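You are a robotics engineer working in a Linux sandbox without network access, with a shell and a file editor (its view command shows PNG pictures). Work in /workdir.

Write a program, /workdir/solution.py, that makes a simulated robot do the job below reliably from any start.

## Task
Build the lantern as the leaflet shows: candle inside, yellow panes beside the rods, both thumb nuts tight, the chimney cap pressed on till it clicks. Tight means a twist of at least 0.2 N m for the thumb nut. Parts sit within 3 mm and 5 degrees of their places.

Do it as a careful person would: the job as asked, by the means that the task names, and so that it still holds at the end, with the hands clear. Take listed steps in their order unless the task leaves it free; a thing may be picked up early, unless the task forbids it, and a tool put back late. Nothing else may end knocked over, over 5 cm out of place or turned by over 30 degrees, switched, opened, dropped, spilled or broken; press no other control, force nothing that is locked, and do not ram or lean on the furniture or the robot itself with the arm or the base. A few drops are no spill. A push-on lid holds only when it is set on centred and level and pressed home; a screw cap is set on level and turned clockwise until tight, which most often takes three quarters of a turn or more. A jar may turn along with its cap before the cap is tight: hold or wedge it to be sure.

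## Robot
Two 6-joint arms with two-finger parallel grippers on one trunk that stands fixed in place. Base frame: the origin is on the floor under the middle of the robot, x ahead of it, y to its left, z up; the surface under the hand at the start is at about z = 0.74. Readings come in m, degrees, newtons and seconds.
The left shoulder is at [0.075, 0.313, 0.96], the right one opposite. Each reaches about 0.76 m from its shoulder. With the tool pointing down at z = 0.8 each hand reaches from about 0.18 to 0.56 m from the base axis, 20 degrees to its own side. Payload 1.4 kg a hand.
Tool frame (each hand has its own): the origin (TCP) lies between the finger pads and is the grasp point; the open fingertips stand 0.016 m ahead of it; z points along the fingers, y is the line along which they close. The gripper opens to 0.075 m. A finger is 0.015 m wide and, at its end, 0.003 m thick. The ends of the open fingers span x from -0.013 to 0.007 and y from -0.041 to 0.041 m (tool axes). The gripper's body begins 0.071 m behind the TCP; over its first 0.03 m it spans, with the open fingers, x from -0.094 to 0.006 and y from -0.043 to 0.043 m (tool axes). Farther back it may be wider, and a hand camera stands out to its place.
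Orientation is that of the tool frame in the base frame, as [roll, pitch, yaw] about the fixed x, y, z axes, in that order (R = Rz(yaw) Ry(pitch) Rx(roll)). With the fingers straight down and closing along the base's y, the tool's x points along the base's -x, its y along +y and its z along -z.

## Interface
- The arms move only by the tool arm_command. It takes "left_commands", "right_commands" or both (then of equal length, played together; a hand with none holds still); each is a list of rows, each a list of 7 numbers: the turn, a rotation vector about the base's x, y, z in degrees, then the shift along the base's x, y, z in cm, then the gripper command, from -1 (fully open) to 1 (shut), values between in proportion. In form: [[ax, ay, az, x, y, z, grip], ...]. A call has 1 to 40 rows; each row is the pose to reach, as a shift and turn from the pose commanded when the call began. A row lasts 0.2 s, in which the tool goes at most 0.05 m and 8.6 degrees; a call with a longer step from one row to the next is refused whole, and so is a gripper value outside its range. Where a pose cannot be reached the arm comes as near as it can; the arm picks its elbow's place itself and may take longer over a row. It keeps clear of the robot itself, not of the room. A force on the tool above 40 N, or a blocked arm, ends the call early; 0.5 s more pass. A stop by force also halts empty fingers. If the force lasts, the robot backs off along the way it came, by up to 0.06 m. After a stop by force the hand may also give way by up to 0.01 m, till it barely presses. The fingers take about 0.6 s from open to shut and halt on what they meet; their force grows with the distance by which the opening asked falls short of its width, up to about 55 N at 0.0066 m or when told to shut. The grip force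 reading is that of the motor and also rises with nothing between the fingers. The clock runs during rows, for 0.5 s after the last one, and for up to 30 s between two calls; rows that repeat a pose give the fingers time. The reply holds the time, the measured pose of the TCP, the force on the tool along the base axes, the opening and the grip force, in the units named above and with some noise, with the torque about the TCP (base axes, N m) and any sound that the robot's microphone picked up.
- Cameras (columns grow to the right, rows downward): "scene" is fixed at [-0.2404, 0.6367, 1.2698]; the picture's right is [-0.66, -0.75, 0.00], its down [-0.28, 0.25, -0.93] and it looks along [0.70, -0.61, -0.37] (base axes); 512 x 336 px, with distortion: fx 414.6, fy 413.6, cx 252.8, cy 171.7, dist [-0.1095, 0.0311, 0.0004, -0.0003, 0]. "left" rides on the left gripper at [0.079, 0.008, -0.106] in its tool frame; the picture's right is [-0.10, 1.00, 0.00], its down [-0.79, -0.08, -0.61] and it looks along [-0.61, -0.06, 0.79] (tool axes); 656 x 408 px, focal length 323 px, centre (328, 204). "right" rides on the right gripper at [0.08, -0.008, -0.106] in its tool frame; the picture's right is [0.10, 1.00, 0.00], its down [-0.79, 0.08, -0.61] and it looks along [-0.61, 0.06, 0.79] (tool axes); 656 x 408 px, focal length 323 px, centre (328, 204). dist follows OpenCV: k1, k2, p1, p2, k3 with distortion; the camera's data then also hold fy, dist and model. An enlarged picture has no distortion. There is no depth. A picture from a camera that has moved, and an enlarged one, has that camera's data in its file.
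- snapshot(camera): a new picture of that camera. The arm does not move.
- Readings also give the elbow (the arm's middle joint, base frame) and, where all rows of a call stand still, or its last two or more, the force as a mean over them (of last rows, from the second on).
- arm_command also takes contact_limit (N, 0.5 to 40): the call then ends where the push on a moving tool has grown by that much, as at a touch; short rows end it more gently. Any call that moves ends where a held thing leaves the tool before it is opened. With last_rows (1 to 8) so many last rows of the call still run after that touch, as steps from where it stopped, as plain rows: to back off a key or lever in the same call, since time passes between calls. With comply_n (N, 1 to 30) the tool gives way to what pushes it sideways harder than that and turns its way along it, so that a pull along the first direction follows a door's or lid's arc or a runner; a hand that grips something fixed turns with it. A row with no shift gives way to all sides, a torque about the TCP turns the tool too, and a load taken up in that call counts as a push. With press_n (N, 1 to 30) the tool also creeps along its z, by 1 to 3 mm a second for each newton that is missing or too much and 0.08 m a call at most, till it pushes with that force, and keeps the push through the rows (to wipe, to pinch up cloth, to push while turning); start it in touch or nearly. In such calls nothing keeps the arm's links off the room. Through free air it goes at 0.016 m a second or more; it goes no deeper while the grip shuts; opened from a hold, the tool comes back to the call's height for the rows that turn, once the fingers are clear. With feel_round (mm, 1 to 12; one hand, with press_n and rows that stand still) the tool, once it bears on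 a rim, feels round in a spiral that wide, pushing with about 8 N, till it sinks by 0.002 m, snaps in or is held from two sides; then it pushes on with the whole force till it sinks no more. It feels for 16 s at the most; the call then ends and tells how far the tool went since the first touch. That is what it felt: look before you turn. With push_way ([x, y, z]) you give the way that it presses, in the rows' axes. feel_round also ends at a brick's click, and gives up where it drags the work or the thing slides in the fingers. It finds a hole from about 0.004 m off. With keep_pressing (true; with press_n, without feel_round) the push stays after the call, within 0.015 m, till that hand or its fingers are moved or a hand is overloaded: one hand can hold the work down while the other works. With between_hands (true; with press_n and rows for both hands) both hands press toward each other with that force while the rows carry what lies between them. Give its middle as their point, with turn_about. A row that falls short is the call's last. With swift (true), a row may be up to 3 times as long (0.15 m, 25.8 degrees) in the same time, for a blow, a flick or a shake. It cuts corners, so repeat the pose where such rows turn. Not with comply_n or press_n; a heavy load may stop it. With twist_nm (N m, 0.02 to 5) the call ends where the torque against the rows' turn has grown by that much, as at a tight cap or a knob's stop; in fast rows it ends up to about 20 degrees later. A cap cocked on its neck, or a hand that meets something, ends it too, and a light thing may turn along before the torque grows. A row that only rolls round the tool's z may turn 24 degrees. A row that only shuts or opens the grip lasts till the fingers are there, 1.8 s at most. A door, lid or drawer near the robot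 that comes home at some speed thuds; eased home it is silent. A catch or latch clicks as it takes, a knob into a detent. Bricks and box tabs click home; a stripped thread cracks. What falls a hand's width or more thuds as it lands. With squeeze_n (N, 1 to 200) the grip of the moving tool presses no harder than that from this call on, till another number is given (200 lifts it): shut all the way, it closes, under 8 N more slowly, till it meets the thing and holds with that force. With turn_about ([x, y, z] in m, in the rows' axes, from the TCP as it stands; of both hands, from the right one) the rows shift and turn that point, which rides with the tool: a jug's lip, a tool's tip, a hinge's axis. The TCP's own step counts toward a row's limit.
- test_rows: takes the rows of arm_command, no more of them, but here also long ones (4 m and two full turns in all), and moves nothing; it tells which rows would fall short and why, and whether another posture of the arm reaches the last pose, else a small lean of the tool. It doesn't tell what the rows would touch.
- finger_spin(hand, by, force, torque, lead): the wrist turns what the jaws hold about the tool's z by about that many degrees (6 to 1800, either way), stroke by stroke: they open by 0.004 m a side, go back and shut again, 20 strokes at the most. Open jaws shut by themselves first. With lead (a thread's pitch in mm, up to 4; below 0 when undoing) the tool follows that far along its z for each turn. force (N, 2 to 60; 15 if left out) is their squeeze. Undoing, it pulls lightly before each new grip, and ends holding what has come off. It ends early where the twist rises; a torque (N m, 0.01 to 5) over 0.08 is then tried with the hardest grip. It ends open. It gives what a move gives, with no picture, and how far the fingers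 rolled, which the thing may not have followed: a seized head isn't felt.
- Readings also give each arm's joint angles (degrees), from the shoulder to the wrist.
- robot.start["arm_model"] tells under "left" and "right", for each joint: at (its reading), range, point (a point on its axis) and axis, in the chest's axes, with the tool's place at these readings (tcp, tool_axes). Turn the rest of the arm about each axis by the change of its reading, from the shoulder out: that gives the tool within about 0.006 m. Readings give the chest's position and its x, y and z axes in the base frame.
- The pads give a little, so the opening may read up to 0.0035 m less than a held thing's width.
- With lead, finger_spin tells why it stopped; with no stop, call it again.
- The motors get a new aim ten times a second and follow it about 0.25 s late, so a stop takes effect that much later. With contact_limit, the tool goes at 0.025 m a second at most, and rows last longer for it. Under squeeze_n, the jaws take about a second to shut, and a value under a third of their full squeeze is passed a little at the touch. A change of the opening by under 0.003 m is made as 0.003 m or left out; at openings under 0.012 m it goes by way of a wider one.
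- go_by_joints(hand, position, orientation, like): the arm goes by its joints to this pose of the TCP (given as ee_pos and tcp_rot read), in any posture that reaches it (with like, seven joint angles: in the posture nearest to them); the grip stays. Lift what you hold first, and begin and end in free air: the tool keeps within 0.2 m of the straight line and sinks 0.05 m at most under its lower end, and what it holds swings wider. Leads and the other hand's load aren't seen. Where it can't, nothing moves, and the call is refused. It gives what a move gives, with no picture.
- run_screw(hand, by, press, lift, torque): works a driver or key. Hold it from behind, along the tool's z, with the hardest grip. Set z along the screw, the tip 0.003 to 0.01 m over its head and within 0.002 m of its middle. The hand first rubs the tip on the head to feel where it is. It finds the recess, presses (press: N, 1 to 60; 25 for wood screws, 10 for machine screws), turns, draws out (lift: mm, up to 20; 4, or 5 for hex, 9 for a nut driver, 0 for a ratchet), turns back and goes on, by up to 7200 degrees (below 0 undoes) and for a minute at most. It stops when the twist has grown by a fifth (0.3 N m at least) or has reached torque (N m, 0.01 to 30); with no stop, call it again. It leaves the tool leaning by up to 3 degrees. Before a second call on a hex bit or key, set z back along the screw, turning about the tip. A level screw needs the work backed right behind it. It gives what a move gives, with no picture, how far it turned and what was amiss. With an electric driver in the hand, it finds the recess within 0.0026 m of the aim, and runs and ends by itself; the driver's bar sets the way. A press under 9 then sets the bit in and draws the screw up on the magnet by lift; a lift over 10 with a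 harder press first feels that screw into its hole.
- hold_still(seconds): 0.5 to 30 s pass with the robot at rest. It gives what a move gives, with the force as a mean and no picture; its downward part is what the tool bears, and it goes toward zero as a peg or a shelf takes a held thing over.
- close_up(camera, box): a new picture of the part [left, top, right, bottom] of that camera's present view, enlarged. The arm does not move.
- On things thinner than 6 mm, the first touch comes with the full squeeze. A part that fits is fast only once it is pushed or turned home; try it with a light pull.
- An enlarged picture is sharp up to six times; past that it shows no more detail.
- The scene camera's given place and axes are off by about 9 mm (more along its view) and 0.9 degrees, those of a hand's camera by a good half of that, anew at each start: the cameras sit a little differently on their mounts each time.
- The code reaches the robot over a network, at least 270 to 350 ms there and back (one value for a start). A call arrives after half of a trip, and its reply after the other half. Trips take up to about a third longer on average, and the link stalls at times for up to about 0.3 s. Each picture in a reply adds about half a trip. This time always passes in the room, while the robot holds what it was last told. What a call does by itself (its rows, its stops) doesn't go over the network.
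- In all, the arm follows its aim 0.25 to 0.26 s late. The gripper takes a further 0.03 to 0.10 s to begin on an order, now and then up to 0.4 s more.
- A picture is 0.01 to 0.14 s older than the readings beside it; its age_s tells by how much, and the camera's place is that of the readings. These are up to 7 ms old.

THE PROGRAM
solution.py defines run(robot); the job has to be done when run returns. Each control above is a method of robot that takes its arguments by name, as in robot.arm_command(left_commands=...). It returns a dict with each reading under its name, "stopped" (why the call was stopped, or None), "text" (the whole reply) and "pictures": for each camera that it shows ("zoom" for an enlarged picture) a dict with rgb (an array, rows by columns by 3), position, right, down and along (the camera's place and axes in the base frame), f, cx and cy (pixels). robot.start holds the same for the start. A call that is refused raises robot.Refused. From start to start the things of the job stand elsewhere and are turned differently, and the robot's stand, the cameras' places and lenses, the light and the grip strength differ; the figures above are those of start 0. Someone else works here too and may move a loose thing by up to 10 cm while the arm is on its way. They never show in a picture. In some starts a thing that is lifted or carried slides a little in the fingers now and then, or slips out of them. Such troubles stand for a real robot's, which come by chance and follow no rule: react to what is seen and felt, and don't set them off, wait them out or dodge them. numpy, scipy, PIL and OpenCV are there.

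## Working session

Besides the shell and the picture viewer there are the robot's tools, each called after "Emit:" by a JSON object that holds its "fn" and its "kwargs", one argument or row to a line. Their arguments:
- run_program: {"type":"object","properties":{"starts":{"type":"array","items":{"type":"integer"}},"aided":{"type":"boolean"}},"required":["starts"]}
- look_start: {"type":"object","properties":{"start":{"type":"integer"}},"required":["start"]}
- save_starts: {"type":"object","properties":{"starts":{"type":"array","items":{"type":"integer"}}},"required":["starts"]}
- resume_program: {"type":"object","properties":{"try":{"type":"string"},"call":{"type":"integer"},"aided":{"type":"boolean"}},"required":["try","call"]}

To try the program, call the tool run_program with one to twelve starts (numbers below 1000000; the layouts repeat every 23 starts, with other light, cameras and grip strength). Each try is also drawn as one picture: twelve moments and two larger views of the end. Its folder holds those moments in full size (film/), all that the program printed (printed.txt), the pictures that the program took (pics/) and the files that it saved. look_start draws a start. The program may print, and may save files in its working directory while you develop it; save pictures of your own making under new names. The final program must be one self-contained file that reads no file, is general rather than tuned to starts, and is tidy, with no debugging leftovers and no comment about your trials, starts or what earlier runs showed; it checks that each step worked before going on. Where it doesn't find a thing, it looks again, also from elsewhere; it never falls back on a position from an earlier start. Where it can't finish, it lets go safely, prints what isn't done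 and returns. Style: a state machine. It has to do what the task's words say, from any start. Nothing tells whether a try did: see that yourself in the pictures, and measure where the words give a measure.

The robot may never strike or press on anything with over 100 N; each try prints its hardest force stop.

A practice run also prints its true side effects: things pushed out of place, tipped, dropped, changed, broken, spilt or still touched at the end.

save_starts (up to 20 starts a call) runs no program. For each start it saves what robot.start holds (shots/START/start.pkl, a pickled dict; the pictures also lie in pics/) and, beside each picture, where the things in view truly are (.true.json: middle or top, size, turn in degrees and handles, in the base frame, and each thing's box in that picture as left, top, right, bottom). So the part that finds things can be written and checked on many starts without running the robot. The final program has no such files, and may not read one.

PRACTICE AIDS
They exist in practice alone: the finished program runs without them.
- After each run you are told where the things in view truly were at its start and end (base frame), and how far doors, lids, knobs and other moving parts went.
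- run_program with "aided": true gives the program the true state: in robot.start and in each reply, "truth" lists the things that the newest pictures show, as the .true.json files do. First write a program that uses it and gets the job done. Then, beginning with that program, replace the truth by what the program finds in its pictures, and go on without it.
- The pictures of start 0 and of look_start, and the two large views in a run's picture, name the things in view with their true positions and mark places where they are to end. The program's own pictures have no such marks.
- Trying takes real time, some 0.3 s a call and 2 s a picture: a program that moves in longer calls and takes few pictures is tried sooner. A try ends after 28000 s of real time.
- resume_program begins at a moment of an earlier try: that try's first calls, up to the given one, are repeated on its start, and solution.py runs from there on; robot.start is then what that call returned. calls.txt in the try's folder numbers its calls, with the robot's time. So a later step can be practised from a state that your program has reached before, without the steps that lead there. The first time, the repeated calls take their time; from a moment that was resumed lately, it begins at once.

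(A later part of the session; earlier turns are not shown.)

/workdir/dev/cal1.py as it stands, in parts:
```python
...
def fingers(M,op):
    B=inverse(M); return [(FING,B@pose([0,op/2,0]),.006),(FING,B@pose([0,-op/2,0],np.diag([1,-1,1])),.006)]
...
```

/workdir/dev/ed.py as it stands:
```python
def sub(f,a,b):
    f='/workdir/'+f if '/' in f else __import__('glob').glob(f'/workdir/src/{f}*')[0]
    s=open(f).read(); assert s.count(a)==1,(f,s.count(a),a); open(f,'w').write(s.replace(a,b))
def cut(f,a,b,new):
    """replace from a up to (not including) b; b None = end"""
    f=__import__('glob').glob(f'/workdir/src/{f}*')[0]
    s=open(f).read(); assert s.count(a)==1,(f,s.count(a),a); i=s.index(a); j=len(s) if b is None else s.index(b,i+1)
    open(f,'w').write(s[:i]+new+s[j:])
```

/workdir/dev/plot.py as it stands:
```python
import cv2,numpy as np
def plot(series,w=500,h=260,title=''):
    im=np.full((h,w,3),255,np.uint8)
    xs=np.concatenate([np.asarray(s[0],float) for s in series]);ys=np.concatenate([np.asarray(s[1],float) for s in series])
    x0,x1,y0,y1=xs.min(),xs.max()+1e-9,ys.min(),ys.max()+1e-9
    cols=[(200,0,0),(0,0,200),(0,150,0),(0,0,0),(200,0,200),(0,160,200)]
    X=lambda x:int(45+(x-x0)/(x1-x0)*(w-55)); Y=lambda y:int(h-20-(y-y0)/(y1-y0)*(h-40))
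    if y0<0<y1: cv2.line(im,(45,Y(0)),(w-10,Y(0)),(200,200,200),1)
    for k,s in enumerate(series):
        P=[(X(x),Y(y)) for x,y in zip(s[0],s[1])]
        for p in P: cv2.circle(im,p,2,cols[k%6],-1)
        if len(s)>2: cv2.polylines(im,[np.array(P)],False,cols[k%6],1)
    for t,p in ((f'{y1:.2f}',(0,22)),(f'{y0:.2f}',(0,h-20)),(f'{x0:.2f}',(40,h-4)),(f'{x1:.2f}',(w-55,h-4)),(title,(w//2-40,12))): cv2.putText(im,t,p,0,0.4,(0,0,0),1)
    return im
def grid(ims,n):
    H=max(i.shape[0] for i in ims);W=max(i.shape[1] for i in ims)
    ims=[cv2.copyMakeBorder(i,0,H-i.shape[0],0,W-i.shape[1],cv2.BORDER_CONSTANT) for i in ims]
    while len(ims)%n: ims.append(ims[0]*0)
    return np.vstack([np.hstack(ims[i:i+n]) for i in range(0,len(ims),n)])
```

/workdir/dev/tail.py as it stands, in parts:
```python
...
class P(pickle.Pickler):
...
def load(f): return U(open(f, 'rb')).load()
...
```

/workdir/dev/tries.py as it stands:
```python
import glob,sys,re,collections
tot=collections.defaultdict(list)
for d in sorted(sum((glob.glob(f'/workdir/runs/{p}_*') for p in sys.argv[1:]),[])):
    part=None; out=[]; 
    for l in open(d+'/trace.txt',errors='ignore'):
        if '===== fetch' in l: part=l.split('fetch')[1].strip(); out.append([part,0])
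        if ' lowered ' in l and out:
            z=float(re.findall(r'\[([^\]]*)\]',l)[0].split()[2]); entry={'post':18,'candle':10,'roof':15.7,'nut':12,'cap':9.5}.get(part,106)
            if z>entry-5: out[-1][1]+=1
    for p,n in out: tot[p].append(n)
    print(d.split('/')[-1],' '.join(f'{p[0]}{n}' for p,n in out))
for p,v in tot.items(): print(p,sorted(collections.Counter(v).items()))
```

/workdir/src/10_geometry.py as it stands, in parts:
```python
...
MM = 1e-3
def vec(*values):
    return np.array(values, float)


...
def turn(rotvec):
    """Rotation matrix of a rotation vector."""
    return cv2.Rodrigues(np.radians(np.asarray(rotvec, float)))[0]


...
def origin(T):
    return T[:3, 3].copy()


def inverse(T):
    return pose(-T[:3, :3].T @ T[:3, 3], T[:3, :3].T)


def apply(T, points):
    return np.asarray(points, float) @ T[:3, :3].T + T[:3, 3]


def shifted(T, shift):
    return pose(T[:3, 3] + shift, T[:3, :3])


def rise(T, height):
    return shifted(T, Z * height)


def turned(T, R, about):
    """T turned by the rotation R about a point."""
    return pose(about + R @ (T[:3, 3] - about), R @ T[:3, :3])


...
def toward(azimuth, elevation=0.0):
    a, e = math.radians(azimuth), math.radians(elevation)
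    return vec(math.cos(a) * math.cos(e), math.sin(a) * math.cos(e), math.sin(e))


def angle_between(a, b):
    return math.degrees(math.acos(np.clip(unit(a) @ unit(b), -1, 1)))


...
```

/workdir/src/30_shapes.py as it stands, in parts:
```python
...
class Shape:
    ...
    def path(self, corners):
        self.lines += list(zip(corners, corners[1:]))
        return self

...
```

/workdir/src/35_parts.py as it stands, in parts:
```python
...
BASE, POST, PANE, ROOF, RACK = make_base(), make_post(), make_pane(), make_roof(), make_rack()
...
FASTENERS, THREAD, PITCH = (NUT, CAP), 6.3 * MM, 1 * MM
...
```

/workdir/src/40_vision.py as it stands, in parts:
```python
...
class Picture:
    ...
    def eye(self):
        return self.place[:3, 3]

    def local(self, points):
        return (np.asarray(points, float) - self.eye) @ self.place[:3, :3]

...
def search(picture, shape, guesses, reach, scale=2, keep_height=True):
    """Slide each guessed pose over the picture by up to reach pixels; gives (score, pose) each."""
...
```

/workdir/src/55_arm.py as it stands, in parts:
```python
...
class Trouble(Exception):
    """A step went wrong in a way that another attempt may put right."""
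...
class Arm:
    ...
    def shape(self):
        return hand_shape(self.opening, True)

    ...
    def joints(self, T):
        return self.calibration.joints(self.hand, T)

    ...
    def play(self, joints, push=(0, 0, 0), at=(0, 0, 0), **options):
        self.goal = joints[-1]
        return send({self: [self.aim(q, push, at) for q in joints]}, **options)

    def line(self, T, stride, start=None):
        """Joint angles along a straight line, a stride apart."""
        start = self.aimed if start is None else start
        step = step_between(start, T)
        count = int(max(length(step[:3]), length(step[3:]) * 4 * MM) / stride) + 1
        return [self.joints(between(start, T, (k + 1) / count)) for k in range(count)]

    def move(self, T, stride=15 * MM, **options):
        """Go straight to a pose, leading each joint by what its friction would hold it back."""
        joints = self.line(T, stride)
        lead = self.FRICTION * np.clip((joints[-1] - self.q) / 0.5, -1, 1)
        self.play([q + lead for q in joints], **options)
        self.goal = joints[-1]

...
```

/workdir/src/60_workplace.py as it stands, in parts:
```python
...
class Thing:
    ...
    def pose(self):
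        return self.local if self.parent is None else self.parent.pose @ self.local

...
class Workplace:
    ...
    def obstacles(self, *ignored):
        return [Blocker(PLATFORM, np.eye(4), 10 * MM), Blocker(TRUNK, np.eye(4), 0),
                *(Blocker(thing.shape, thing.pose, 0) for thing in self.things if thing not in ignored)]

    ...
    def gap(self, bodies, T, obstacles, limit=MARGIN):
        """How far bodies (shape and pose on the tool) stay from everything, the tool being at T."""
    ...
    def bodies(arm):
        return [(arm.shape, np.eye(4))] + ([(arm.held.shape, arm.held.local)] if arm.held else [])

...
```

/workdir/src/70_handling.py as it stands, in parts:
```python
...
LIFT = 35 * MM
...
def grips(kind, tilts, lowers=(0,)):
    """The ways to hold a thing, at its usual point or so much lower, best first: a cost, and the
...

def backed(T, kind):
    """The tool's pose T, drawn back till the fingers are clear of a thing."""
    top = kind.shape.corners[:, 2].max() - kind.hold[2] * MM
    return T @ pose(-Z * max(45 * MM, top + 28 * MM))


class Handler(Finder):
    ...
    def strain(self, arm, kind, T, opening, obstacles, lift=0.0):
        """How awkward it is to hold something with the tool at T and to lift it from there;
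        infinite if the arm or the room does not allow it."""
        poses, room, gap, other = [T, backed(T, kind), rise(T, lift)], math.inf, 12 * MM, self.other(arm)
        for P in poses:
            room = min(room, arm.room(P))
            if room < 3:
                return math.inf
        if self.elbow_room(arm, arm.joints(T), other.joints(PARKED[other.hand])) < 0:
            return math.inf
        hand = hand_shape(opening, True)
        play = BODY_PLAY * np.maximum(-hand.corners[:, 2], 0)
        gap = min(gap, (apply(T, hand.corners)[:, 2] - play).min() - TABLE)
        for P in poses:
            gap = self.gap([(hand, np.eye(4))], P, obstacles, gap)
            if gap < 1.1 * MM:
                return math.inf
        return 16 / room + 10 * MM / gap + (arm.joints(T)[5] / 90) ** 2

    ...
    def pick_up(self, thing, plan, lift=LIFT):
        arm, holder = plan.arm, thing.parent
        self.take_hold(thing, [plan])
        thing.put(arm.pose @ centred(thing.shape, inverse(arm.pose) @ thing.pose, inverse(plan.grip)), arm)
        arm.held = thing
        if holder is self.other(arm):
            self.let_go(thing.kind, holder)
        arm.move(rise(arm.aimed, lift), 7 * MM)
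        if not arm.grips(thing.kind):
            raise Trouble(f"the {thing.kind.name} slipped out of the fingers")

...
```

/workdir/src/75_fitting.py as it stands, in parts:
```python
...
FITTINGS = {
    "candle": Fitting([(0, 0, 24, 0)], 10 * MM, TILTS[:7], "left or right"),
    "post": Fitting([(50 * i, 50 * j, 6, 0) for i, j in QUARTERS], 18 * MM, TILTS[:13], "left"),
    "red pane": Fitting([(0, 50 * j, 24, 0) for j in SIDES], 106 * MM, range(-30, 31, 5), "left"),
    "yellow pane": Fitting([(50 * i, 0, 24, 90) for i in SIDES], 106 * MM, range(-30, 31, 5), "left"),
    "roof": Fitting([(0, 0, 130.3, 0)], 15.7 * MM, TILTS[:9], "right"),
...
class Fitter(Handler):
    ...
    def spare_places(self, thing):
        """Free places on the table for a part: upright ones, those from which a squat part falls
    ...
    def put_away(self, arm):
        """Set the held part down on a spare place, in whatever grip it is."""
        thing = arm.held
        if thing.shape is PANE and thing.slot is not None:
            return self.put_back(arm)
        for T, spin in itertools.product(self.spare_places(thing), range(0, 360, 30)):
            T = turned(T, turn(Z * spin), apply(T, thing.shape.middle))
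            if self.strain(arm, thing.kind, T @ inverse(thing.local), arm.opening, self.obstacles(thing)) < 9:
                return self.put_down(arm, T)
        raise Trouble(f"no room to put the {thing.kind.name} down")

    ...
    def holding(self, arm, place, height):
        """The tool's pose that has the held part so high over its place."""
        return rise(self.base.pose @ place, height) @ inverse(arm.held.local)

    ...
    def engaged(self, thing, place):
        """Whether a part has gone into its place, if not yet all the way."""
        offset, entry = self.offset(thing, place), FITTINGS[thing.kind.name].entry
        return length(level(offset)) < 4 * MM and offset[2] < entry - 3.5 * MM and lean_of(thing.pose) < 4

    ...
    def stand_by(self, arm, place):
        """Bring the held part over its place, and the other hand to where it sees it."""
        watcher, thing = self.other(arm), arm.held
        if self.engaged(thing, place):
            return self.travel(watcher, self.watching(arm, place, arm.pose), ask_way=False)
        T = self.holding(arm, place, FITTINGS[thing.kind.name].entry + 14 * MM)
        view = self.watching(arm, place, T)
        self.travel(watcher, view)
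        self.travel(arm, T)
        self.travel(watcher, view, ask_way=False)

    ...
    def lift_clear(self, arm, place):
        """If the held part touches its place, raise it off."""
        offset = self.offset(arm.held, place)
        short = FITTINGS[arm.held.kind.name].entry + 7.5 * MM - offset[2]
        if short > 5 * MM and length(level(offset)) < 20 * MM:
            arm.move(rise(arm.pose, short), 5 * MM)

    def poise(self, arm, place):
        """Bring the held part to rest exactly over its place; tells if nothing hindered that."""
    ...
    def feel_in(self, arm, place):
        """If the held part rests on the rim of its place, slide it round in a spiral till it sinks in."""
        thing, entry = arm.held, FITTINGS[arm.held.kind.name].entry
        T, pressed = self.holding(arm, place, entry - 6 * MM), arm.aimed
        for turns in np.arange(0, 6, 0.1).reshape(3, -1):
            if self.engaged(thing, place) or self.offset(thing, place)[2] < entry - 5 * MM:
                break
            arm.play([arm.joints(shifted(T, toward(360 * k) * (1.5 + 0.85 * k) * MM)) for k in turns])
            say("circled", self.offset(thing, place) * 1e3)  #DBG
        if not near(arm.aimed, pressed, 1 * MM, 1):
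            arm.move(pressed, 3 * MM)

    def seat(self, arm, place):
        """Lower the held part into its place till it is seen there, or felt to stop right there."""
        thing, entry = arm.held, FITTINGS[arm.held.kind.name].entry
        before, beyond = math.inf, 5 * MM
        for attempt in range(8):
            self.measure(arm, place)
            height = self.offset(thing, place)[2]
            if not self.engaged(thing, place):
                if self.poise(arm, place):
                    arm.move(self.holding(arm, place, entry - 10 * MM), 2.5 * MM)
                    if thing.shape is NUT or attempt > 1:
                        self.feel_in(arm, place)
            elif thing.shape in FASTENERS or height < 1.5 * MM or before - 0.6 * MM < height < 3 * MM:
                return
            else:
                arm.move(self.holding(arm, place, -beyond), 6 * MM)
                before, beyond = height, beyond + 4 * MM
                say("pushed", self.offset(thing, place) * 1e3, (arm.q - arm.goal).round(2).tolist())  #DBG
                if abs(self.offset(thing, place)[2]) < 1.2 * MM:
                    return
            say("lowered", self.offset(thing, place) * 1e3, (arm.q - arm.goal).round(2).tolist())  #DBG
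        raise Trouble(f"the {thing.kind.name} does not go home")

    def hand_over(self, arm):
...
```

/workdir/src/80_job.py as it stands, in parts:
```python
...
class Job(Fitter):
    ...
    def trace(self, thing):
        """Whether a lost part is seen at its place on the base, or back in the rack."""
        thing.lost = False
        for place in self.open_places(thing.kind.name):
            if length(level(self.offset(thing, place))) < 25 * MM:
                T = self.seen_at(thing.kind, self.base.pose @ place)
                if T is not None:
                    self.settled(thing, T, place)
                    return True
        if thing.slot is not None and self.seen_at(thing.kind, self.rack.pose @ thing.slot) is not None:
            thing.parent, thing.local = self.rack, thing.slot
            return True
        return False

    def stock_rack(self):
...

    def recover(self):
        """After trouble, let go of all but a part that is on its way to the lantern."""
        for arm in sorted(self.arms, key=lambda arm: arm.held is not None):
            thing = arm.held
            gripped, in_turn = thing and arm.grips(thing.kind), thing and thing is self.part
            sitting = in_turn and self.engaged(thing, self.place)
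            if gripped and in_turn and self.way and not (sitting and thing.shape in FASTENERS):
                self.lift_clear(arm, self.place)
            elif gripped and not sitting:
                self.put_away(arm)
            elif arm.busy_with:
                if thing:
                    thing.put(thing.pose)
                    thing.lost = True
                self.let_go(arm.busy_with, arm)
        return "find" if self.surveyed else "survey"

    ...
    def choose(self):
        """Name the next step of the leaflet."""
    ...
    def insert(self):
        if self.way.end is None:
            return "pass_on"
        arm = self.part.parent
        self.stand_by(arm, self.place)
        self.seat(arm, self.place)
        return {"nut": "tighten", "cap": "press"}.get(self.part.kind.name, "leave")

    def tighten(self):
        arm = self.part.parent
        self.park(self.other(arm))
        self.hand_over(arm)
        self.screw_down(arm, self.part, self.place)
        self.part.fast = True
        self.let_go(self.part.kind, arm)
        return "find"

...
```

```bash
cd /workdir/dev; python3 tries.py 058; python3 tries.py 054 | tail -7; cat > nb3.py <<'E'
from base import *
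import re
def arr(l): return vec(*map(float,re.findall(r'\[([^\]]*)\]',l)[0].split()))
for d in sorted(sum((glob.glob(f'/workdir/runs/{p}_*') for p in sys.argv[2:]),[])):
    part=None; line=''
    for l in open(d+'/trace.txt',errors='ignore'):
        if '===== fetch' in l:
            if line: print(d[-12:],line[:230])
            part=l.split('fetch')[1].strip(); line=''; p=None
        if part!=sys.argv[1]: continue
        if 'observe '+part in l and not line:
            m=re.search(r'\[\[(.*?)\]',l); x=vec(*map(float,m[1].split())); line=f'{l.split()[0]:>4} at({x[0]:.0f},{x[1]:.0f}) '
        if ' poised ' in l: p=arr(l)
        if ' circled ' in l: line+='o'
        if ' lowered ' in l and p is not None:
            a=arr(l); line+=f' P({p[0]:.1f},{p[1]:.1f})L({a[0]:.1f},{a[1]:.1f},{a[2]:.0f}) '; p=None
    if line: print(d[-12:],line[:230])
E
python3 nb3.py nut 058; python3 nb3.py post 058
```

```text
058_start309 c0 p0 p1 p0 p0 r0 r0
058_start310 c0 p4 p0 p1 p0 r0 r0 y0 y0 r0 n105
058_start311 c0 p1 p1 p2 p2 r0 r0 y0 y0 r0 n0 n0 c0
058_start312 c0 p1 p2 p1 p0 r0 r0 y0 y0 r0 n0 n0 c2
058_start313 c0 p1 p0 p0 p0 r0 r0 y0 y0 r0 n0 n0 c0
058_start314 c0 p0 p0 p0 p2 r0 r0 y0 y0 r0 n1 n0 c1
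058_start315 c0 p0 p0 p0 p0 r0 r0 y0 y0 r0 n0 n0 c0
058_start316 c0 p1 p0 p0 p0 p0 r0 r0 y0 y0 r0 r0 n1 n0 c1
058_start317 c0 p2 p1 p0 p1 r0 r0 y0 y0 r0 n0 n0 c0
058_start318 c0 p0 p2 p0 p1 r0 r0 y0 y0 r0 n0 n0 c0
candle [(0, 10)]
post [(0, 23), (1, 11), (2, 6), (4, 1)]
red pane [(0, 20)]
yellow pane [(0, 18)]
roof [(0, 10)]
nut [(0, 14), (1, 2), (105, 1)]
cap [(0, 5), (1, 2), (2, 1)]
candle [(0, 7), (1, 2)]
post [(0, 24), (1, 7), (2, 1), (3, 1)]
red pane [(0, 16)]
yellow pane [(0, 16)]
roof [(0, 5), (1, 2), (2, 1)]
nut [(0, 16), (1, 1), (7, 1), (38, 1)]
cap [(0, 5), (1, 2), (4, 1)]
058_start310  361 at(283,63) ooo P(-0.1,0.1)L(0.6,2.0,12)  P(-0.3,-0.5)L(-0.7,0.8,7) ooo P(1.5,1.5)L(1.7,2.8,12) ooo P(0.7,1.0)L(3.1,3.8,12) ooo P(0.5,1.2)L(3.2,4.1,12) ooo P(1.4,1.4)L(2.8,4.1,12)  P(2.9,1.3)L(2.9,1.3,16) ooo P(1.7,1.2)L(1.6,1
058_start311  383 at(278,68)  P(0.6,0.1)L(-0.2,-0.5,5) 
058_start311  516 at(302,-92)  P(0.3,0.2)L(1.0,-0.5,6) 
058_start312  348 at(289,63)  P(0.4,0.3)L(1.1,-0.6,6) 
058_start312  471 at(285,-99)  P(0.4,0.2)L(1.1,0.2,5) 
058_start313  342 at(304,58) o P(0.1,0.0)L(0.4,-0.4,6) 
058_start313  467 at(269,-96)  P(0.0,0.0)L(0.7,-0.3,5) 
058_start314  336 at(310,60) ooo P(0.1,0.2)L(0.7,2.2,12) ooo P(-0.2,-0.4)L(0.2,-0.9,6) 
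058_start314  464 at(269,-96)  P(-0.3,0.3)L(0.6,-0.4,6) 
058_start315  323 at(278,58)  P(0.4,-0.9)L(0.8,-0.3,6) 
058_start315  448 at(297,-96)  P(0.1,0.5)L(1.0,0.0,6) 
058_start316  369 at(273,64) ooo P(0.1,-0.7)L(0.5,1.8,11)  P(0.4,-0.1)L(0.6,-0.3,6) 
058_start316  503 at(290,-96)  P(1.1,0.5)L(0.7,-0.2,5) 
058_start317  374 at(292,62) ooo P(0.3,-0.2)L(0.7,0.1,6) 
058_start317  500 at(265,-98)  P(0.0,-0.0)L(0.9,-0.2,6) 
058_start318  344 at(282,63) o P(-1.0,-0.6)L(-0.4,-0.5,6) 
058_start318  477 at(289,-95) ooo P(-0.2,0.4)L(-0.1,-0.0,6) 
058_start309  103 at(321,-78)  P(-0.3,-0.5)L(1.0,0.8,6) 
058_start309  125 at(346,18)  P(-0.5,-0.4)L(2.0,-2.2,17)  P(0.3,-0.3)L(0.6,0.7,7) 
058_start309  153 at(226,-54)  P(-0.1,-0.1)L(-0.8,-0.5,6) 
058_start309  188 at(250,43)  P(0.5,0.1)L(0.6,0.6,7) 
058_start310  101 at(343,-64)  P(0.1,-0.1)L(0.7,-2.2,18)  P(-0.3,0.1)L(-0.5,-2.1,18) ooo P(-0.6,0.0)L(3.7,-5.1,19) ooo P(0.3,-0.5)L(5.6,-8.6,18)  P(-0.4,0.3)L(-0.3,-0.6,7) 
058_start310  156 at(240,-71)  P(-0.1,0.7)L(0.2,0.4,6) 
058_start310  178 at(337,35)  P(-0.2,0.1)L(0.0,-0.9,17)  P(0.3,0.4)L(0.0,0.7,7) 
058_start310  218 at(237,30)  P(-0.1,0.0)L(0.3,0.6,6) 
058_start311  125 at(347,-56)  P(-1.0,0.1)L(0.1,-0.7,18)  P(0.5,0.3)L(-0.2,-0.2,5) 
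058_start311  152 at(246,-69)  P(0.3,0.1)L(-0.8,1.0,18)  P(-0.3,-0.4)L(-0.4,0.5,6) 
058_start311  179 at(334,42)  P(-0.1,-0.4)L(-0.7,-1.3,17)  P(-1.5,-0.2)L(-0.8,-0.9,18)  P(0.5,0.4)L(-0.1,-0.1,7) 
058_start311  227 at(233,29)  P(0.8,-0.8)L(-1.2,0.2,18)  P(-0.4,0.4)L(-2.0,1.5,18)  P(0.2,-0.6)L(1.0,1.1,8) 
058_start312   97 at(338,-68)  P(0.1,0.2)L(-0.3,0.2,18)  P(0.6,-0.3)L(0.1,0.6,8) 
058_start312  126 at(235,-70)  P(0.3,-0.2)L(-1.6,0.1,18)  P(-0.5,-0.4)L(-0.5,-0.9,19)  P(-0.3,0.1)L(0.5,1.0,6) 
058_start312  158 at(339,32)  P(0.9,-0.3)L(0.3,-1.3,17)  P(0.1,0.5)L(0.1,0.2,7) 
058_start312  199 at(237,31)  P(0.1,-0.2)L(-0.1,0.4,7) 
058_start313  115 at(327,-83)  P(-0.5,0.4)L(0.9,-1.0,18)  P(0.2,-0.5)L(-0.1,0.2,7) 
058_start313  141 at(346,16)  P(0.6,-0.4)L(0.4,0.4,8) 
058_start313  163 at(226,-60)  P(-0.2,-0.5)L(0.6,-0.1,7) 
058_start313  197 at(248,38)  P(0.5,-0.4)L(-0.5,0.2,7) 
058_start314  100 at(325,-82)  P(-0.5,0.4)L(-0.6,-0.6,6) 
058_start314  122 at(350,15)  P(0.9,0.1)L(0.2,0.5,7) 
058_start314  146 at(227,-56)  P(1.2,0.7)L(0.1,0.5,6) 
058_start314  181 at(255,39)  P(1.1,0.1)L(-0.5,1.4,17)  P(-0.4,0.4)L(0.8,-1.8,18)  P(0.3,-0.7)L(0.2,0.4,6) 
058_start315  102 at(345,-62)  P(1.6,-0.1)L(0.1,0.2,8) 
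058_start315  124 at(245,-74)  P(0.3,1.3)L(-0.0,0.5,7) 
058_start315  146 at(330,42)  P(-0.0,-0.4)L(0.0,0.6,6) 
058_start315  181 at(228,26)  P(-0.1,-0.0)L(-0.2,-0.2,6) 
058_start316  115 at(339,-64)  P(0.6,-0.2)L(1.2,-2.7,18)  P(0.2,0.5)L(1.0,0.5,8) 
058_start316  141 at(239,-75)  P(0.5,0.5)L(-0.6,-0.4,6) 
058_start316  176 at(329,36)  P(-0.8,-0.0)L(-1.0,-0.2,7) 
058_start316  210 at(230,26)  P(0.3,-0.1)L(0.1,0.2,7) 
058_start317  107 at(328,-72)  P(-0.5,2.3)L(-0.8,0.4,18)  P(-1.6,-1.1)L(-0.8,0.4,18)  P(0.3,0.2)L(0.9,0.6,7) 
058_start317  144 at(228,-62)  P(0.3,-0.5)L(0.6,-1.1,18)  P(-0.9,0.5)L(-0.5,0.3,7) 
058_start317  173 at(339,24)  P(-1.0,0.9)L(0.3,0.8,8) 
058_start317  208 at(239,37)  P(-0.1,-0.1)L(-0.1,-1.1,17)  P(-0.0,0.2)L(0.5,0.4,7) 
058_start318  101 at(341,-66)  P(0.7,-1.1)L(0.0,0.4,6) 
058_start318  123 at(240,-77)  P(-0.4,1.4)L(0.2,-1.5,18)  P(0.2,-0.3)L(0.9,-1.9,18) o P(-0.5,-0.0)L(-0.2,-1.0,9) 
058_start318  157 at(336,37)  P(0.1,-0.2)L(-0.5,0.5,6) 
058_start318  191 at(232,30)  P(0.5,0.4)L(0.0,1.1,17)  P(-0.2,0.3)L(0.2,0.0,7) 
```

```bash
cd /workdir/dev; ls ../runs/058_start310/ck | sort -n | awk -F. '$1>340 && $1<460' | xargs; cat > t9.py <<'E'
from base import *
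for ck in (357,433,531,1447):
    job=load(f'/workdir/runs/058_start310/ck/{ck}.pkl')
    arm=job.right; th=arm.held
    print(ck,'local',origin(th.local)*1e3,angle_between(th.local[:3,2],-Z))
    for h in (16,6,0):
        T=job.holding(arm,job.place,h*MM)
        print('  gap',h,job.gap([(arm.shape,np.eye(4))],T,job.obstacles(th))*1e3, job.strain(arm,th.kind,T,arm.opening,job.obstacles(th)))
    best=[]
    for T,spin in itertools.product(job.spare_places(th),range(0,360,30)):
        T=turned(T,turn(Z*spin),apply(T,th.shape.middle))
        best.append([job.strain(arm,th.kind,rise(T,h)@inverse(th.local),arm.opening,job.obstacles(th)) for h in (0,.002,.004)])
    print('  ',np.min(best,0))
E
python3 t9.py
```

```text
346.pkl 351.pkl 357.pkl 433.pkl 437.pkl 450.pkl 451.pkl 455.pkl
357 local [ 0.2379  0.     19.8543] 0.0
  gap 16 9.073202280364798 inf
  gap 6 9.177449446350474 5.588113576026732
  gap 0 3.5543444768114836 6.684103840507624
   [3.1257 2.2382 1.8021]
433 local [-0.1801  1.931  18.191 ] 14.305528526144307
  gap 16 2.08859217920351 7.251764255210235
  gap 6 -3.2039755954595406 inf
  gap 0 -5.400610441723529 inf
   [8.2105 3.5882 2.4557]
531 local [-0.9037  0.6789 17.6804] 13.892710626249212
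  gap 16 3.1491698850032654 5.669912839312472
  gap 6 -1.6574215475088516 inf
  gap 0 -4.051134374116104 inf
   [9.3864 3.7429 2.5047]
1447 local [ 0.0372  1.3455 17.8452] 15.265773187409517
  gap 16 3.3699017845668853 5.612053799017142
  gap 6 -0.5950550274301074 inf
  gap 0 -2.9679823609658658 inf
   [   inf 4.6237 2.8181]
```

```bash
cd /workdir; cp -r src old/src_058; cat dev/ed.py; python3 - <<'E'
import sys; sys.path.insert(0,'/workdir/dev')
from ed import *
sub('70','''def backed(T, kind):''','''def sag_of(kind):
    """How much more room is left under a carried thing that is long enough to slide far in the fingers."""
    return 12 * MM if kind.shape in (POST, PANE) else 0


def backed(T, kind):''')
sub('70','''poses, room, gap, other = [T, backed(T, kind), rise(T, lift)], math.inf, 12 * MM, self.other(arm)
''','''poses = [T, backed(T, kind), rise(T, lift and lift + sag_of(kind))]
        room, gap, other = math.inf, 12 * MM, self.other(arm)
''')
sub('70','''arm.move(rise(arm.aimed, lift), 7 * MM)''','''arm.move(rise(arm.aimed, lift and lift + sag_of(thing.kind)), 7 * MM)''')
sub('75','''T = self.holding(arm, place, FITTINGS[thing.kind.name].entry + 14 * MM)''','''T = self.holding(arm, place, FITTINGS[thing.kind.name].entry + 14 * MM + sag_of(thing.kind))''')
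sub('75','''        for T, spin in itertools.product(self.spare_places(thing), range(0, 360, 30)):
            T = turned(T, turn(Z * spin), apply(T, thing.shape.middle))
''','''        for height, T, spin in itertools.product((0, 4 * MM), self.spare_places(thing), range(0, 360, 30)):
            T = rise(turned(T, turn(Z * spin), apply(T, thing.shape.middle)), height)
''')
sub('75','''        T, pressed = self.holding(arm, place, entry - 6 * MM), arm.aimed
''','''        T, pressed = self.holding(arm, place, entry - 1 * MM), arm.aimed
''')
sub('75','''            arm.play([arm.joints(shifted(T, toward(360 * k) * (1.5 + 0.85 * k) * MM)) for k in turns])
''','''            spiral = [shifted(T, toward(360 * k) * (1.5 + 0.85 * k) * MM) for k in turns]
            arm.play([arm.joints(P) for P in spiral], -3 * Z, origin(thing.local))
''')
sub('75','''        """Lower the held part into its place till it is seen there, or felt to stop right there."""''',
'''        """Lower the held part into its place till it is seen there, or felt to stop right there.
        Tells if that came about; it can't where the part has turned so that the hand is in the way."""''')
sub('75','''            if not self.engaged(thing, place):
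                if self.poise(arm, place):''','''            if not self.engaged(thing, place):
                if self.gap(self.bodies(arm)[:1], self.holding(arm, place, 0), self.obstacles(thing)) < -1 * MM:
                    break
                if self.poise(arm, place):''')
sub('75','''height < 3 * MM:
                return
''','''height < 3 * MM:
                return True
''')
sub('75','''< 1.2 * MM:
                    return
''','''< 1.2 * MM:
                    return True
''')
sub('75','''        raise Trouble(f"the {thing.kind.name} does not go home")
''','''        return False
''')
sub('80','''        self.seat(arm, self.place)
''','''        if not self.seat(arm, self.place):
            self.lift_clear(arm, self.place)
            return "set_down"
''')
sub('80','''    def tighten(self):''','''    def set_down(self):
        """Put a part that would not go home away, to take it anew."""
        print(f"insert: the {self.part.kind.name} does not go home")
        self.setbacks += 1
        self.put_away(self.part.parent)
        return "find"

    def tighten(self):''')
E
sed -n '/def seat/,/def hand_over/p' src/75_fitting.py
```

```text
def sub(f,a,b):
    f='/workdir/'+f if '/' in f else __import__('glob').glob(f'/workdir/src/{f}*')[0]
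    s=open(f).read(); assert s.count(a)==1,(f,s.count(a),a); open(f,'w').write(s.replace(a,b))
def cut(f,a,b,new):
    """replace from a up to (not including) b; b None = end"""
    f=__import__('glob').glob(f'/workdir/src/{f}*')[0]
    s=open(f).read(); assert s.count(a)==1,(f,s.count(a),a); i=s.index(a); j=len(s) if b is None else s.index(b,i+1)
    open(f,'w').write(s[:i]+new+s[j:])
    def seat(self, arm, place):
        """Lower the held part into its place till it is seen there, or felt to stop right there.
        Tells if that came about; it can't where the part has turned so that the hand is in the way."""
        thing, entry = arm.held, FITTINGS[arm.held.kind.name].entry
        before, beyond = math.inf, 5 * MM
        for attempt in range(8):
            self.measure(arm, place)
            height = self.offset(thing, place)[2]
            if not self.engaged(thing, place):
                if self.gap(self.bodies(arm)[:1], self.holding(arm, place, 0), self.obstacles(thing)) < -1 * MM:
                    break
                if self.poise(arm, place):
                    arm.move(self.holding(arm, place, entry - 10 * MM), 2.5 * MM)
                    if thing.shape is NUT or attempt > 1:
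                        self.feel_in(arm, place)
            elif thing.shape in FASTENERS or height < 1.5 * MM or before - 0.6 * MM < height < 3 * MM:
                return True
            else:
                arm.move(self.holding(arm, place, -beyond), 6 * MM)
                before, beyond = height, beyond + 4 * MM
                say("pushed", self.offset(thing, place) * 1e3, (arm.q - arm.goal).round(2).tolist())  #DBG
                if abs(self.offset(thing, place)[2]) < 1.2 * MM:
                    return True
            say("lowered", self.offset(thing, place) * 1e3, (arm.q - arm.goal).round(2).tolist())  #DBG
        return False

    def hand_over(self, arm):
```

```bash
cd /workdir; python3 - <<'E'
import sys; sys.path.insert(0,'/workdir/dev')
from ed import *
sub('75','''felt to stop right there.
        Tells if that came about; it can't where the part has turned so that the hand is in the way."""''','''felt to stop right there."""''')
sub('75','''                if self.gap(self.bodies(arm)[:1], self.holding(arm, place, 0), self.obstacles(thing)) < -1 * MM:
                    break
''','''                room = self.gap([(arm.shape, np.eye(4))], self.holding(arm, place, 0), self.obstacles(thing))
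                if thing.shape in FASTENERS and room < -1 * MM:
                    raise Trouble(f"the {thing.kind.name} has tipped in the fingers")
''')
sub('75','''height < 3 * MM:
                return True
''','''height < 3 * MM:
                return
''')
sub('75','''< 1.2 * MM:
                    return True
''','''< 1.2 * MM:
                    return
''')
sub('75','''        return False

    def hand_over''','''        raise Trouble(f"the {thing.kind.name} does not go home")

    def hand_over''')
sub('80','''        if not self.seat(arm, self.place):
            self.lift_clear(arm, self.place)
            return "set_down"
''','''        self.seat(arm, self.place)
''')
cut('80','    def set_down(self):','    def tighten(self):','')
cut('80','    def recover(self):','            elif arm.busy_with:','''    def recover(self):
        """After trouble, let go of all but a large part that is on its way to the lantern."""
        for arm in sorted(self.arms, key=lambda arm: arm.held is not None):
            thing = arm.held
            in_turn = thing and thing is self.part
            keep = in_turn and self.way and thing.shape not in FASTENERS
            if thing and arm.grips(thing.kind) and (keep or not (in_turn and self.engaged(thing, self.place))):
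                if in_turn:
                    self.lift_clear(arm, self.place)
                if not keep:
                    self.put_away(arm)
''')
E
sed -n '/def recover/,/def way_to_work/p' src/80_job.py; cd dev; cat > t9.py <<'E'
from base import *
import re
bad=0;n=0
for d in sorted(glob.glob('/workdir/runs/05[48]_*')):
    cks=[l.split()[0] for l in open(d+'/trace.txt',errors='ignore') if re.search('===== fetch (post|red|yellow)',l)]
    out=[]
    for ck in cks:
        try: j=load(f'{d}/ck/{ck}.pkl')
        except Exception as e: out.append('?'); continue
        if j.way is None or j.way.end is None or j.part is None: out.append('-'); continue
        f=FITTINGS[j.part.kind.name]; arm=j.way.arm
        r1=arm.room(rise(j.part.pose@j.way.grip,LIFT+12*MM)); r2=arm.room(rise(j.way.end@j.way.grip,f.entry+LIFT/2+12*MM))
        out.append(f'{r1:.0f}/{r2:.0f}')
    print(d[-12:],*out)
E
python3 t9.py
```

```text
    def recover(self):
        """After trouble, let go of all but a large part that is on its way to the lantern."""
        for arm in sorted(self.arms, key=lambda arm: arm.held is not None):
            thing = arm.held
            in_turn = thing and thing is self.part
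            keep = in_turn and self.way and thing.shape not in FASTENERS
            if thing and arm.grips(thing.kind) and (keep or not (in_turn and self.engaged(thing, self.place))):
                if in_turn:
                    self.lift_clear(arm, self.place)
                if not keep:
                    self.put_away(arm)
            elif arm.busy_with:
                if thing:
                    thing.put(thing.pose)
                    thing.lost = True
                self.let_go(arm.busy_with, arm)
        return "find" if self.surveyed else "survey"

    def way_to_work(self):
054_start301 29/21 21/32 27/19 22/29 29/12 23/16 32/11 33/16
054_start302 35/26 28/36 33/26 33/31 18/10 9/16 28/11 24/14
054_start303 28/16 21/28 31/21 21/32 26/11 16/16 35/14 30/18
054_start304 29/18 25/21 34/41 23/26 32/19 18/19 42/5 33/14
054_start305 40/34 34/21 19/40 17/25 21/13 13/19 25/5 27/13
054_start306 28/23 19/19 23/39 23/23 26/16 19/15 28/7 31/13
054_start307 31/20 25/18 35/40 22/24 25/14 16/14 34/7 31/15
054_start308 32/27 22/39 22/25 31/31 30/31 22/10 15/15 31/13 27/16
058_start309 30/20 22/31 29/20 23/31 25/14 18/15
058_start310 41/33 17/20 20/39 17/27 22/11 13/20 30/9 28/16
058_start311 31/21 24/21 34/41 21/26 24/15 17/15 29/7 30/16
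058_start312 39/32 32/20 36/40 18/26 21/17 14/18 29/8 27/15
058_start313 32/26 25/37 30/24 28/29 22/11 14/13 31/11 27/14
058_start314 28/20 19/31 21/21 21/32 26/9 19/15 27/12 30/16
058_start315 40/32 34/22 21/38 18/26 22/17 13/17 31/2 28/12
058_start316 30/19 23/20 31/41 30/41 19/25 23/14 13/21 37/7 30/15
058_start317 35/30 28/20 31/34 15/27 27/15 20/19 35/13 32/18
058_start318 24/23 34/19 10/41 20/24 31/16 24/17 33/7 36/19
```

```bash
cd /workdir/dev; cat > t9.py <<'E'
from base import *
import re
for d in sorted(glob.glob('/workdir/runs/05[48]_*')+glob.glob('/workdir/runs/04[67]_*')):
    cks=[l.split()[0] for l in open(d+'/trace.txt',errors='ignore') if re.search('===== fetch (yellow)',l)]
    out=[]
    for ck in cks[:1]:
        j=load(f'{d}/ck/{ck}.pkl')
        old=j.way
        s=j.choose(); w=j.way
        f=FITTINGS[j.part.kind.name]
        out.append((s, w and round(angle_between(w.grip[:3,2],-Z)), old and round(angle_between(old.grip[:3,2],-Z)), w and round(w.arm.room(rise(w.end@w.grip,f.entry+LIFT/2+12*MM)))))
    print(d[-12:],*out)
E
python3 t9.py 2>&1 | tail -32; cd ..; cat dev/build.py | head -50
```

```text
046_start214 ('fetch', 20, 20, 7)
046_start221 ('fetch', 20, 20, 11)
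046_start225 ('fetch', 20, 20, 14)
046_start226 ('fetch', 20, 15, 11)
046_start227 ('fetch', 20, 20, 9)
046_start229 ('fetch', 25, 20, 7)
047_start237 ('fetch', 20, 20, 7)
047_start242 ('fetch', 25, 20, 9)
047_start243 ('fetch', 20, 20, 9)
047_start251 ('fetch', 20, 20, 7)
054_start301 ('fetch', 20, 15, 16)
054_start302 ('fetch', 20, 20, 11)
054_start303 ('fetch', 20, 20, 14)
054_start304 ('fetch', 20, 20, 5)
054_start305 ('fetch', 20, 20, 5)
054_start306 ('fetch', 20, 20, 7)
054_start307 ('fetch', 20, 20, 7)
054_start308 ('fetch', 20, 20, 13)
058_start309
058_start310 ('fetch', 20, 20, 9)
058_start311 ('fetch', 20, 20, 7)
058_start312 ('fetch', 20, 20, 8)
058_start313 ('fetch', 20, 20, 11)
058_start314 ('fetch', 15, 15, 12)
058_start315 ('fetch', 25, 20, 6)
058_start316 ('fetch', 20, 20, 7)
058_start317 ('fetch', 20, 20, 13)
058_start318 ('fetch', 20, 15, 11)
"""build.py [final] [key=value ...]: writes /workdir/solution.py"""
import glob,sys,json,re
src=''
for f in sorted(glob.glob('/workdir/src/*.py')): src+=('\n\n' if src else '')+open(f).read().rstrip('\n')+'\n'
args=dict(a.split('=',1) if '=' in a else (a,1) for a in sys.argv[1:])
if 'final' in args:
    src=''.join(l for l in src.splitlines(True) if '#DBG' not in l)
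else:
    src+=open('/workdir/dev/tail.py').read().replace("json.load(open('/workdir/dev/config.json'))",repr(args))
    src+='\n'+open('/workdir/dev/'+args.get('main','main')+'.py').read()
compile(src,'solution.py','exec'); open('/workdir/solution.py','w').write(src); print(len(src.splitlines()),'lines')
```

```bash
cd /workdir; for r in runs/04[67]_* runs/05[048]_*; do echo "$(basename $r | sed s/_start/:/) $(grep -a -B400 TROUBLE $r/trace.txt | awk '/===== fetch/{p=$5" "$6} /TROUBLE/{ $2="";$3=""; print "["p"]"$0}' | cut -c1-95 | head -3 | tr '\n' ';')"; done | grep ';'
```

```text
046:214 []89   regrip the fingers met something on their way to the candle;[]151   regrip the fingers met something on their way to the candle;[]193   regrip the fingers met something on their way to the candle;
046:221 [candle ]86   fetch the candle is not where it was;[red pane]276   insert the red pane does not go home;
046:225 [cap ]578   press stopped in row 2 (right hand): the force on the tool passed its limit at 42 N;
046:229 [nut ]465   fetch stopped in row 6 (right hand): the held thing left the tool; the commanded po;
047:242 [nut ]475   regrip stopped in row 6 (right hand): the held thing left the tool; the commanded p;[nut ]488   regrip no way to take the nut;[nut ]492   regrip no way to take the nut;
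047:251 [post ]198   insert stopped in row 5 (left hand): the held thing left the tool; the commanded p;[red pane]250   fetch stopped in row 6 (left hand): the held thing left the tool; the commanded;
050:260 [nut ]344   fetch stopped in row 5 (right hand): the held thing left the tool; the commanded po;
050:265 [cap ]661   press stopped in row 3 (right hand): the force on the tool passed its limit at 40 N;[cap ]704   press stopped in row 3 (left hand): the force on the tool passed its limit at 40 N ;[cap ]747   press stopped in row 2 (left hand): the force on the tool passed its limit at 42 N ;
050:274 [red pane]248   insert stopped in row 5 (left hand): the held thing left the tool; the commande;[red pane]323   find not to be seen: red pane;[red pane]392   find not to be seen: red pane;
054:301 [nut ]336   fetch the nut is not where it was;[nut ]434   insert the nut does not go home;
054:304 []77   draw_base the fingers met something on their way to the base;[candle ]162   leave the candle did not stay in its place;[candle ]164   regrip the candle is not where it was;
054:305 [candle ]80   insert stopped in row 9 (right hand): the held thing left the tool; the commanded;[nut ]453   insert the nut does not go home;[nut ]530   insert the nut does not go home;
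054:308 [post ]191   fetch stopped in row 5 (left hand): the held thing left the tool; the commanded po;[nut ]349   insert stopped in row 5 (right hand): the held thing left the tool; the commanded p;
058:309 [red pane]235   insert the base is not where it was;[red pane]236   review stopped in row 5 (left hand): the held thing left the tool; the commande;[red pane]288   find not to be seen: red pane;
058:310 [nut ]433   insert the nut does not go home;[nut ]437   insert the nut is not seen in the fingers;[nut ]450   insert the nut is not seen in the fingers;
058:316 [post ]159   fetch stopped in row 6 (left hand): the held thing left the tool; the commanded po;[roof ]330   insert stopped in row 8 (right hand): the held thing left the tool; the commanded ;
```

```bash
cd /workdir; python3 dev/build.py ck=058_start310/ck/433 setbacks=8; sed -n 1,60p dev/tail.py | grep -n "ck\b\|CONFIG" | head -20; cat dev/main.py
```

```text
2808 lines
6:CONFIG = json.load(open('/workdir/dev/config.json'))
53:Picture.__getstate__ = lambda s: dict(data=dict(rgb=cv2.imencode('.png', s.rgb)[1], f=s.f, cx=s.centre[0] + .5, cy=s.centre[1] + .5), place=s.place, slack=s.slack,
56:    d['data']['rgb'] = cv2.imdecode(d['data']['rgb'], 1); s.__init__(d['data'], d['place'], d['slack'])
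def against_truth(w, thing, T):
    """the fitted pose's centre relative to the base, less the true one (base axes, mm)"""
    b = truth('lantern base'); nm = {'post': 'grooved post', 'red pane': 'red glass', 'yellow pane': 'yellow glass', 'candle': 'candle', 'roof': 'lantern roof', 'nut': 'thumb nut', 'cap': 'chimney cap'}[thing.kind.name]
    ts = truth(nm)
    if not b or not ts: return ''
    rel = apply(T, thing.shape.middle) - w.base.centre
    t = min(ts, key=lambda t: length(np.subtract(t['centre'], b[0]['centre']) - rel))
    return f"vs truth {((rel - np.subtract(t['centre'], b[0]['centre'])) * 1e3).round(1)} tilt {t.get('tilt')}"

def checkpoint(job, state):
    os.makedirs('ck', exist_ok=True); job.state = state
    if state == 'fetch': DEV['fresh'] = job.part.local is job.part.slot
    dump(job, f"ck/{DEV['robot'].calls}.pkl"); say('=====', state, job.part.kind.name if job.part and state in ('fetch', 'regrip') else '')
    if 'lookouts' in CONFIG and state == 'choose':
        say('things', *(f"{t.kind.name} {fmt(t.pose)}" for t in job.things if t.parent is None))
        for k, (arm, picture) in enumerate(job.lookouts(job.right)): dump((picture, DEV['robot'].truth), f'dbg/lookout{k}.pkl')
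        return True
    return CONFIG.get('until') in (state, f'{state}:{job.part and job.part.kind.name}') or job.setbacks > int(CONFIG.get('setbacks', 99)) or os.path.exists('/workdir/STOP')

def run(robot):
    robot = DEV['robot'] = Wrap(robot)
    for k in CONFIG.get('skip', '').split(','): FITTINGS.pop(k.replace('_', ' '), None)
    try:
        if 'ck' in CONFIG:
            job = load('/workdir/runs/' + CONFIG['ck'] + '.pkl'); robot.calls = int(CONFIG['ck'].split('/')[-1])
            if 'do' in CONFIG: exec(open(f"/workdir/dev/{CONFIG['do']}.py").read(), globals(), globals().update(job=job, robot=robot) or globals())
            state = CONFIG.get('state', job.state)
        else:
            job, state = Job(robot), 'survey'
        job.work(state)
        if 'after' in CONFIG: exec(open(f"/workdir/dev/{CONFIG['after']}.py").read(), globals().update(job=job, robot=robot) or globals())
        say('END')
    except Exception:
        import traceback; say(traceback.format_exc())
    print(' ' * 2500)

if 'drop' in CONFIG:
    DROPS = [int(v) for v in CONFIG['drop'].split(',')]
    _stand_by, LANDED = Job.stand_by, []
    def stand_by(self, arm, place):
        n = sum(t.fitted for t in self.things)
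        if n not in DROPS or not DEV.get('fresh'): return _stand_by(self, arm, place)
        DROPS.remove(n); r = DEV['robot']; thing = arm.held
        rng = np.random.default_rng(int(abs(r.start['left_ee_pos'][0]) * 1e4) + n + int(CONFIG.get('seed', 0)))
        T = self.holding(arm, place, FITTINGS[thing.kind.name].entry + 14 * MM)
        self.travel(self.other(arm), self.watching(arm, place, T))
        path = self.route(arm, T)
        if path is None: self.park(self.other(arm)); path = self.route(arm, T)
        k = int(rng.integers(0, 6)); real = r.r
        class Opener:
            def arm_command(s, **kw):
                rows = kw[arm.hand + '_commands'][:k + 2]
                for row in rows[k:]: row[6] = arm.grip_for((thing.kind.width + 16) * MM)
                return real.arm_command(**{arm.hand + '_commands': rows})
        r.r = Opener()
        with suppress(Trouble): arm.play(path)
        r.r = real; arm.take_stock(); arm.grip = arm.grip_for((thing.kind.width + 16) * MM)
        r.hold_still(seconds=1)
        for cam in ('scene', 'right', 'left'):
            r.snapshot(camera=cam)
            say('dropped', k, cam, arm.pose, [(t['centre'], t.get('yaw'), t.get('tilt')) for t in truth(thing.kind.name.split()[-1]) if t.get('tilt', 0) > 2 or t['centre'][2] > 0.817 and 'stand' not in t['name']])
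        if 'pretend' in CONFIG:
            arm.held = arm.busy_with = None; arm.move(rise(arm.pose, 0.03))
            self.things.remove(thing); pics = [self.look_round(arm, 0)]
            ts = [t for t in truth(thing.kind.name.split()[0] + ' glass') if all(length(np.subtract(t['centre'], c)) > 0.012 for c in LANDED + [o.centre for o in self.things if o.shape is PANE and not o.fitted])]
            spot = vec(*ts[0]['centre']) if ts else self.rack.centre; LANDED.append(spot.copy()); trs = list(r.truth)
            spot = spot + rng.normal(size=3) * 0.012; tried = []
            points = spot + 0.05 * np.vstack([np.eye(3), -np.eye(3)]) * (1, 1, 0.4)
            for viewer, el in ((arm, 70), (arm, 54), (arm, 36), (arm, 54), (self.right, 50)):
                with suppress(Trouble):
                    self.travel(viewer, self.vantage(viewer, (), points, 0.28, el, tried=tried))
                    pics.append(self.look(viewer, spot + 2.5 * (points - spot), 3.5)); pics[-1].blockers = self.blockers(viewer, ()); tried.append(unit(spot - pics[-1].eye))
            self.park(self.right)
            dump((pics, trs + list(r.truth), thing.kind, spot, LANDED[-1], self), f'dbg/drop{n}.pkl')
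            say('landed', k, [(t['name'][:3], t['centre'], t.get('yaw'), t.get('tilt'), t.get('foot_top_z')) for t in truth('glass') if t.get('tilt', 0) > 3 or abs(t['centre'][2] - 0.802) > 0.002], self.rack.pose)
            self.things.append(thing); thing.parent, thing.local, thing.fitted = self.base, place, True
            self.part = None
            if not DROPS: self.setbacks = 1000
        raise Trouble('dropped on purpose')
    Job.stand_by = stand_by
```

Emit:
{"fn": "resume_program", "kwargs": {
  "try": "058_start310",
  "call": 433
}}

```text
start 310: the program ran to its end; ended at 1673 s after 285 calls; force stops 0; side effects: none; picture: runs/059_start310/film.png
truly, at the start (base frame, m): lantern base middle [0.498, -0.049, 0.813], turned -79.0 degrees; grooved post middle [0.595, 0.124, 0.812], turned -101.0 degrees; grooved post middle [0.549, 0.132, 0.812], turned -101.0 degrees; grooved post middle [0.504, 0.141, 0.812], turned -101.0 degrees; grooved post middle [0.459, 0.149, 0.812], turned -101.0 degrees; red glass pane middle [0.613, 0.228, 0.802], turned -101.0 degrees; red glass pane middle [0.568, 0.237, 0.802], turned -101.0 degrees; yellow glass pane middle [0.526, 0.245, 0.802], turned -101.0 degrees; yellow glass pane middle [0.48, 0.253, 0.802], turned -101.0 degrees; pillar candle middle [0.429, -0.198, 0.77], turned -148.0 degrees; lantern roof middle [0.614, -0.35, 0.781], turned -101.0 degrees; thumb nut middle [0.39, -0.312, 0.747], turned 171.0 degrees; thumb nut middle [0.485, -0.337, 0.757], turned 90.0 degrees; chimney cap middle [0.478, -0.418, 0.762], turned -95.0 degrees; teal t-shirt middle [0.503, 0.489, 0.772], its own corners (two of the hem, then the upper outer ends) [[0.424, 0.485, 0.741],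 [0.496, 0.493, 0.741], [0.552, 0.391, 0.741], [0.448, 0.566, 0.741]], the middle of its top edge [0.587, 0.466, 0.745], 20% lying open; square parts board middle [0.56, -0.31, 0.745], turned -90.0 degrees
truly, at the end (base frame, m): lantern base middle [0.289, -0.023, 0.813], turned -89.0 degrees; grooved post middle [0.238, 0.027, 0.808], turned -179.0 degrees; grooved post middle [0.339, 0.028, 0.808], turned -179.0 degrees; grooved post middle [0.24, -0.073, 0.808], turned -179.0 degrees; grooved post middle [0.34, -0.072, 0.808], turned -179.0 degrees; yellow glass pane middle [0.29, -0.073, 0.816], turned -179.0 degrees; lantern roof middle [0.29, -0.023, 0.901], turned -89.0 degrees; thumb nut middle [0.288, 0.057, 0.882], turned -60.0 degrees; thumb nut middle [0.29, -0.103, 0.882], turned 146.0 degrees; chimney cap middle [0.29, -0.023, 0.936], turned -17.0 degrees; pane stand middle [0.539, 0.201, 0.757], turned -100.0 degrees; teal t-shirt middle [0.503, 0.489, 0.772], its own corners (two of the hem, then the upper outer ends) [[0.424, 0.485, 0.741], [0.496, 0.493, 0.741], [0.552, 0.391, 0.741], [0.448, 0.566, 0.741]], the middle of its top edge [0.587, 0.466, 0.745], 20% lying open; square parts board middle [0.56, -0.31, 0.745], turned -90.0 degrees
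```

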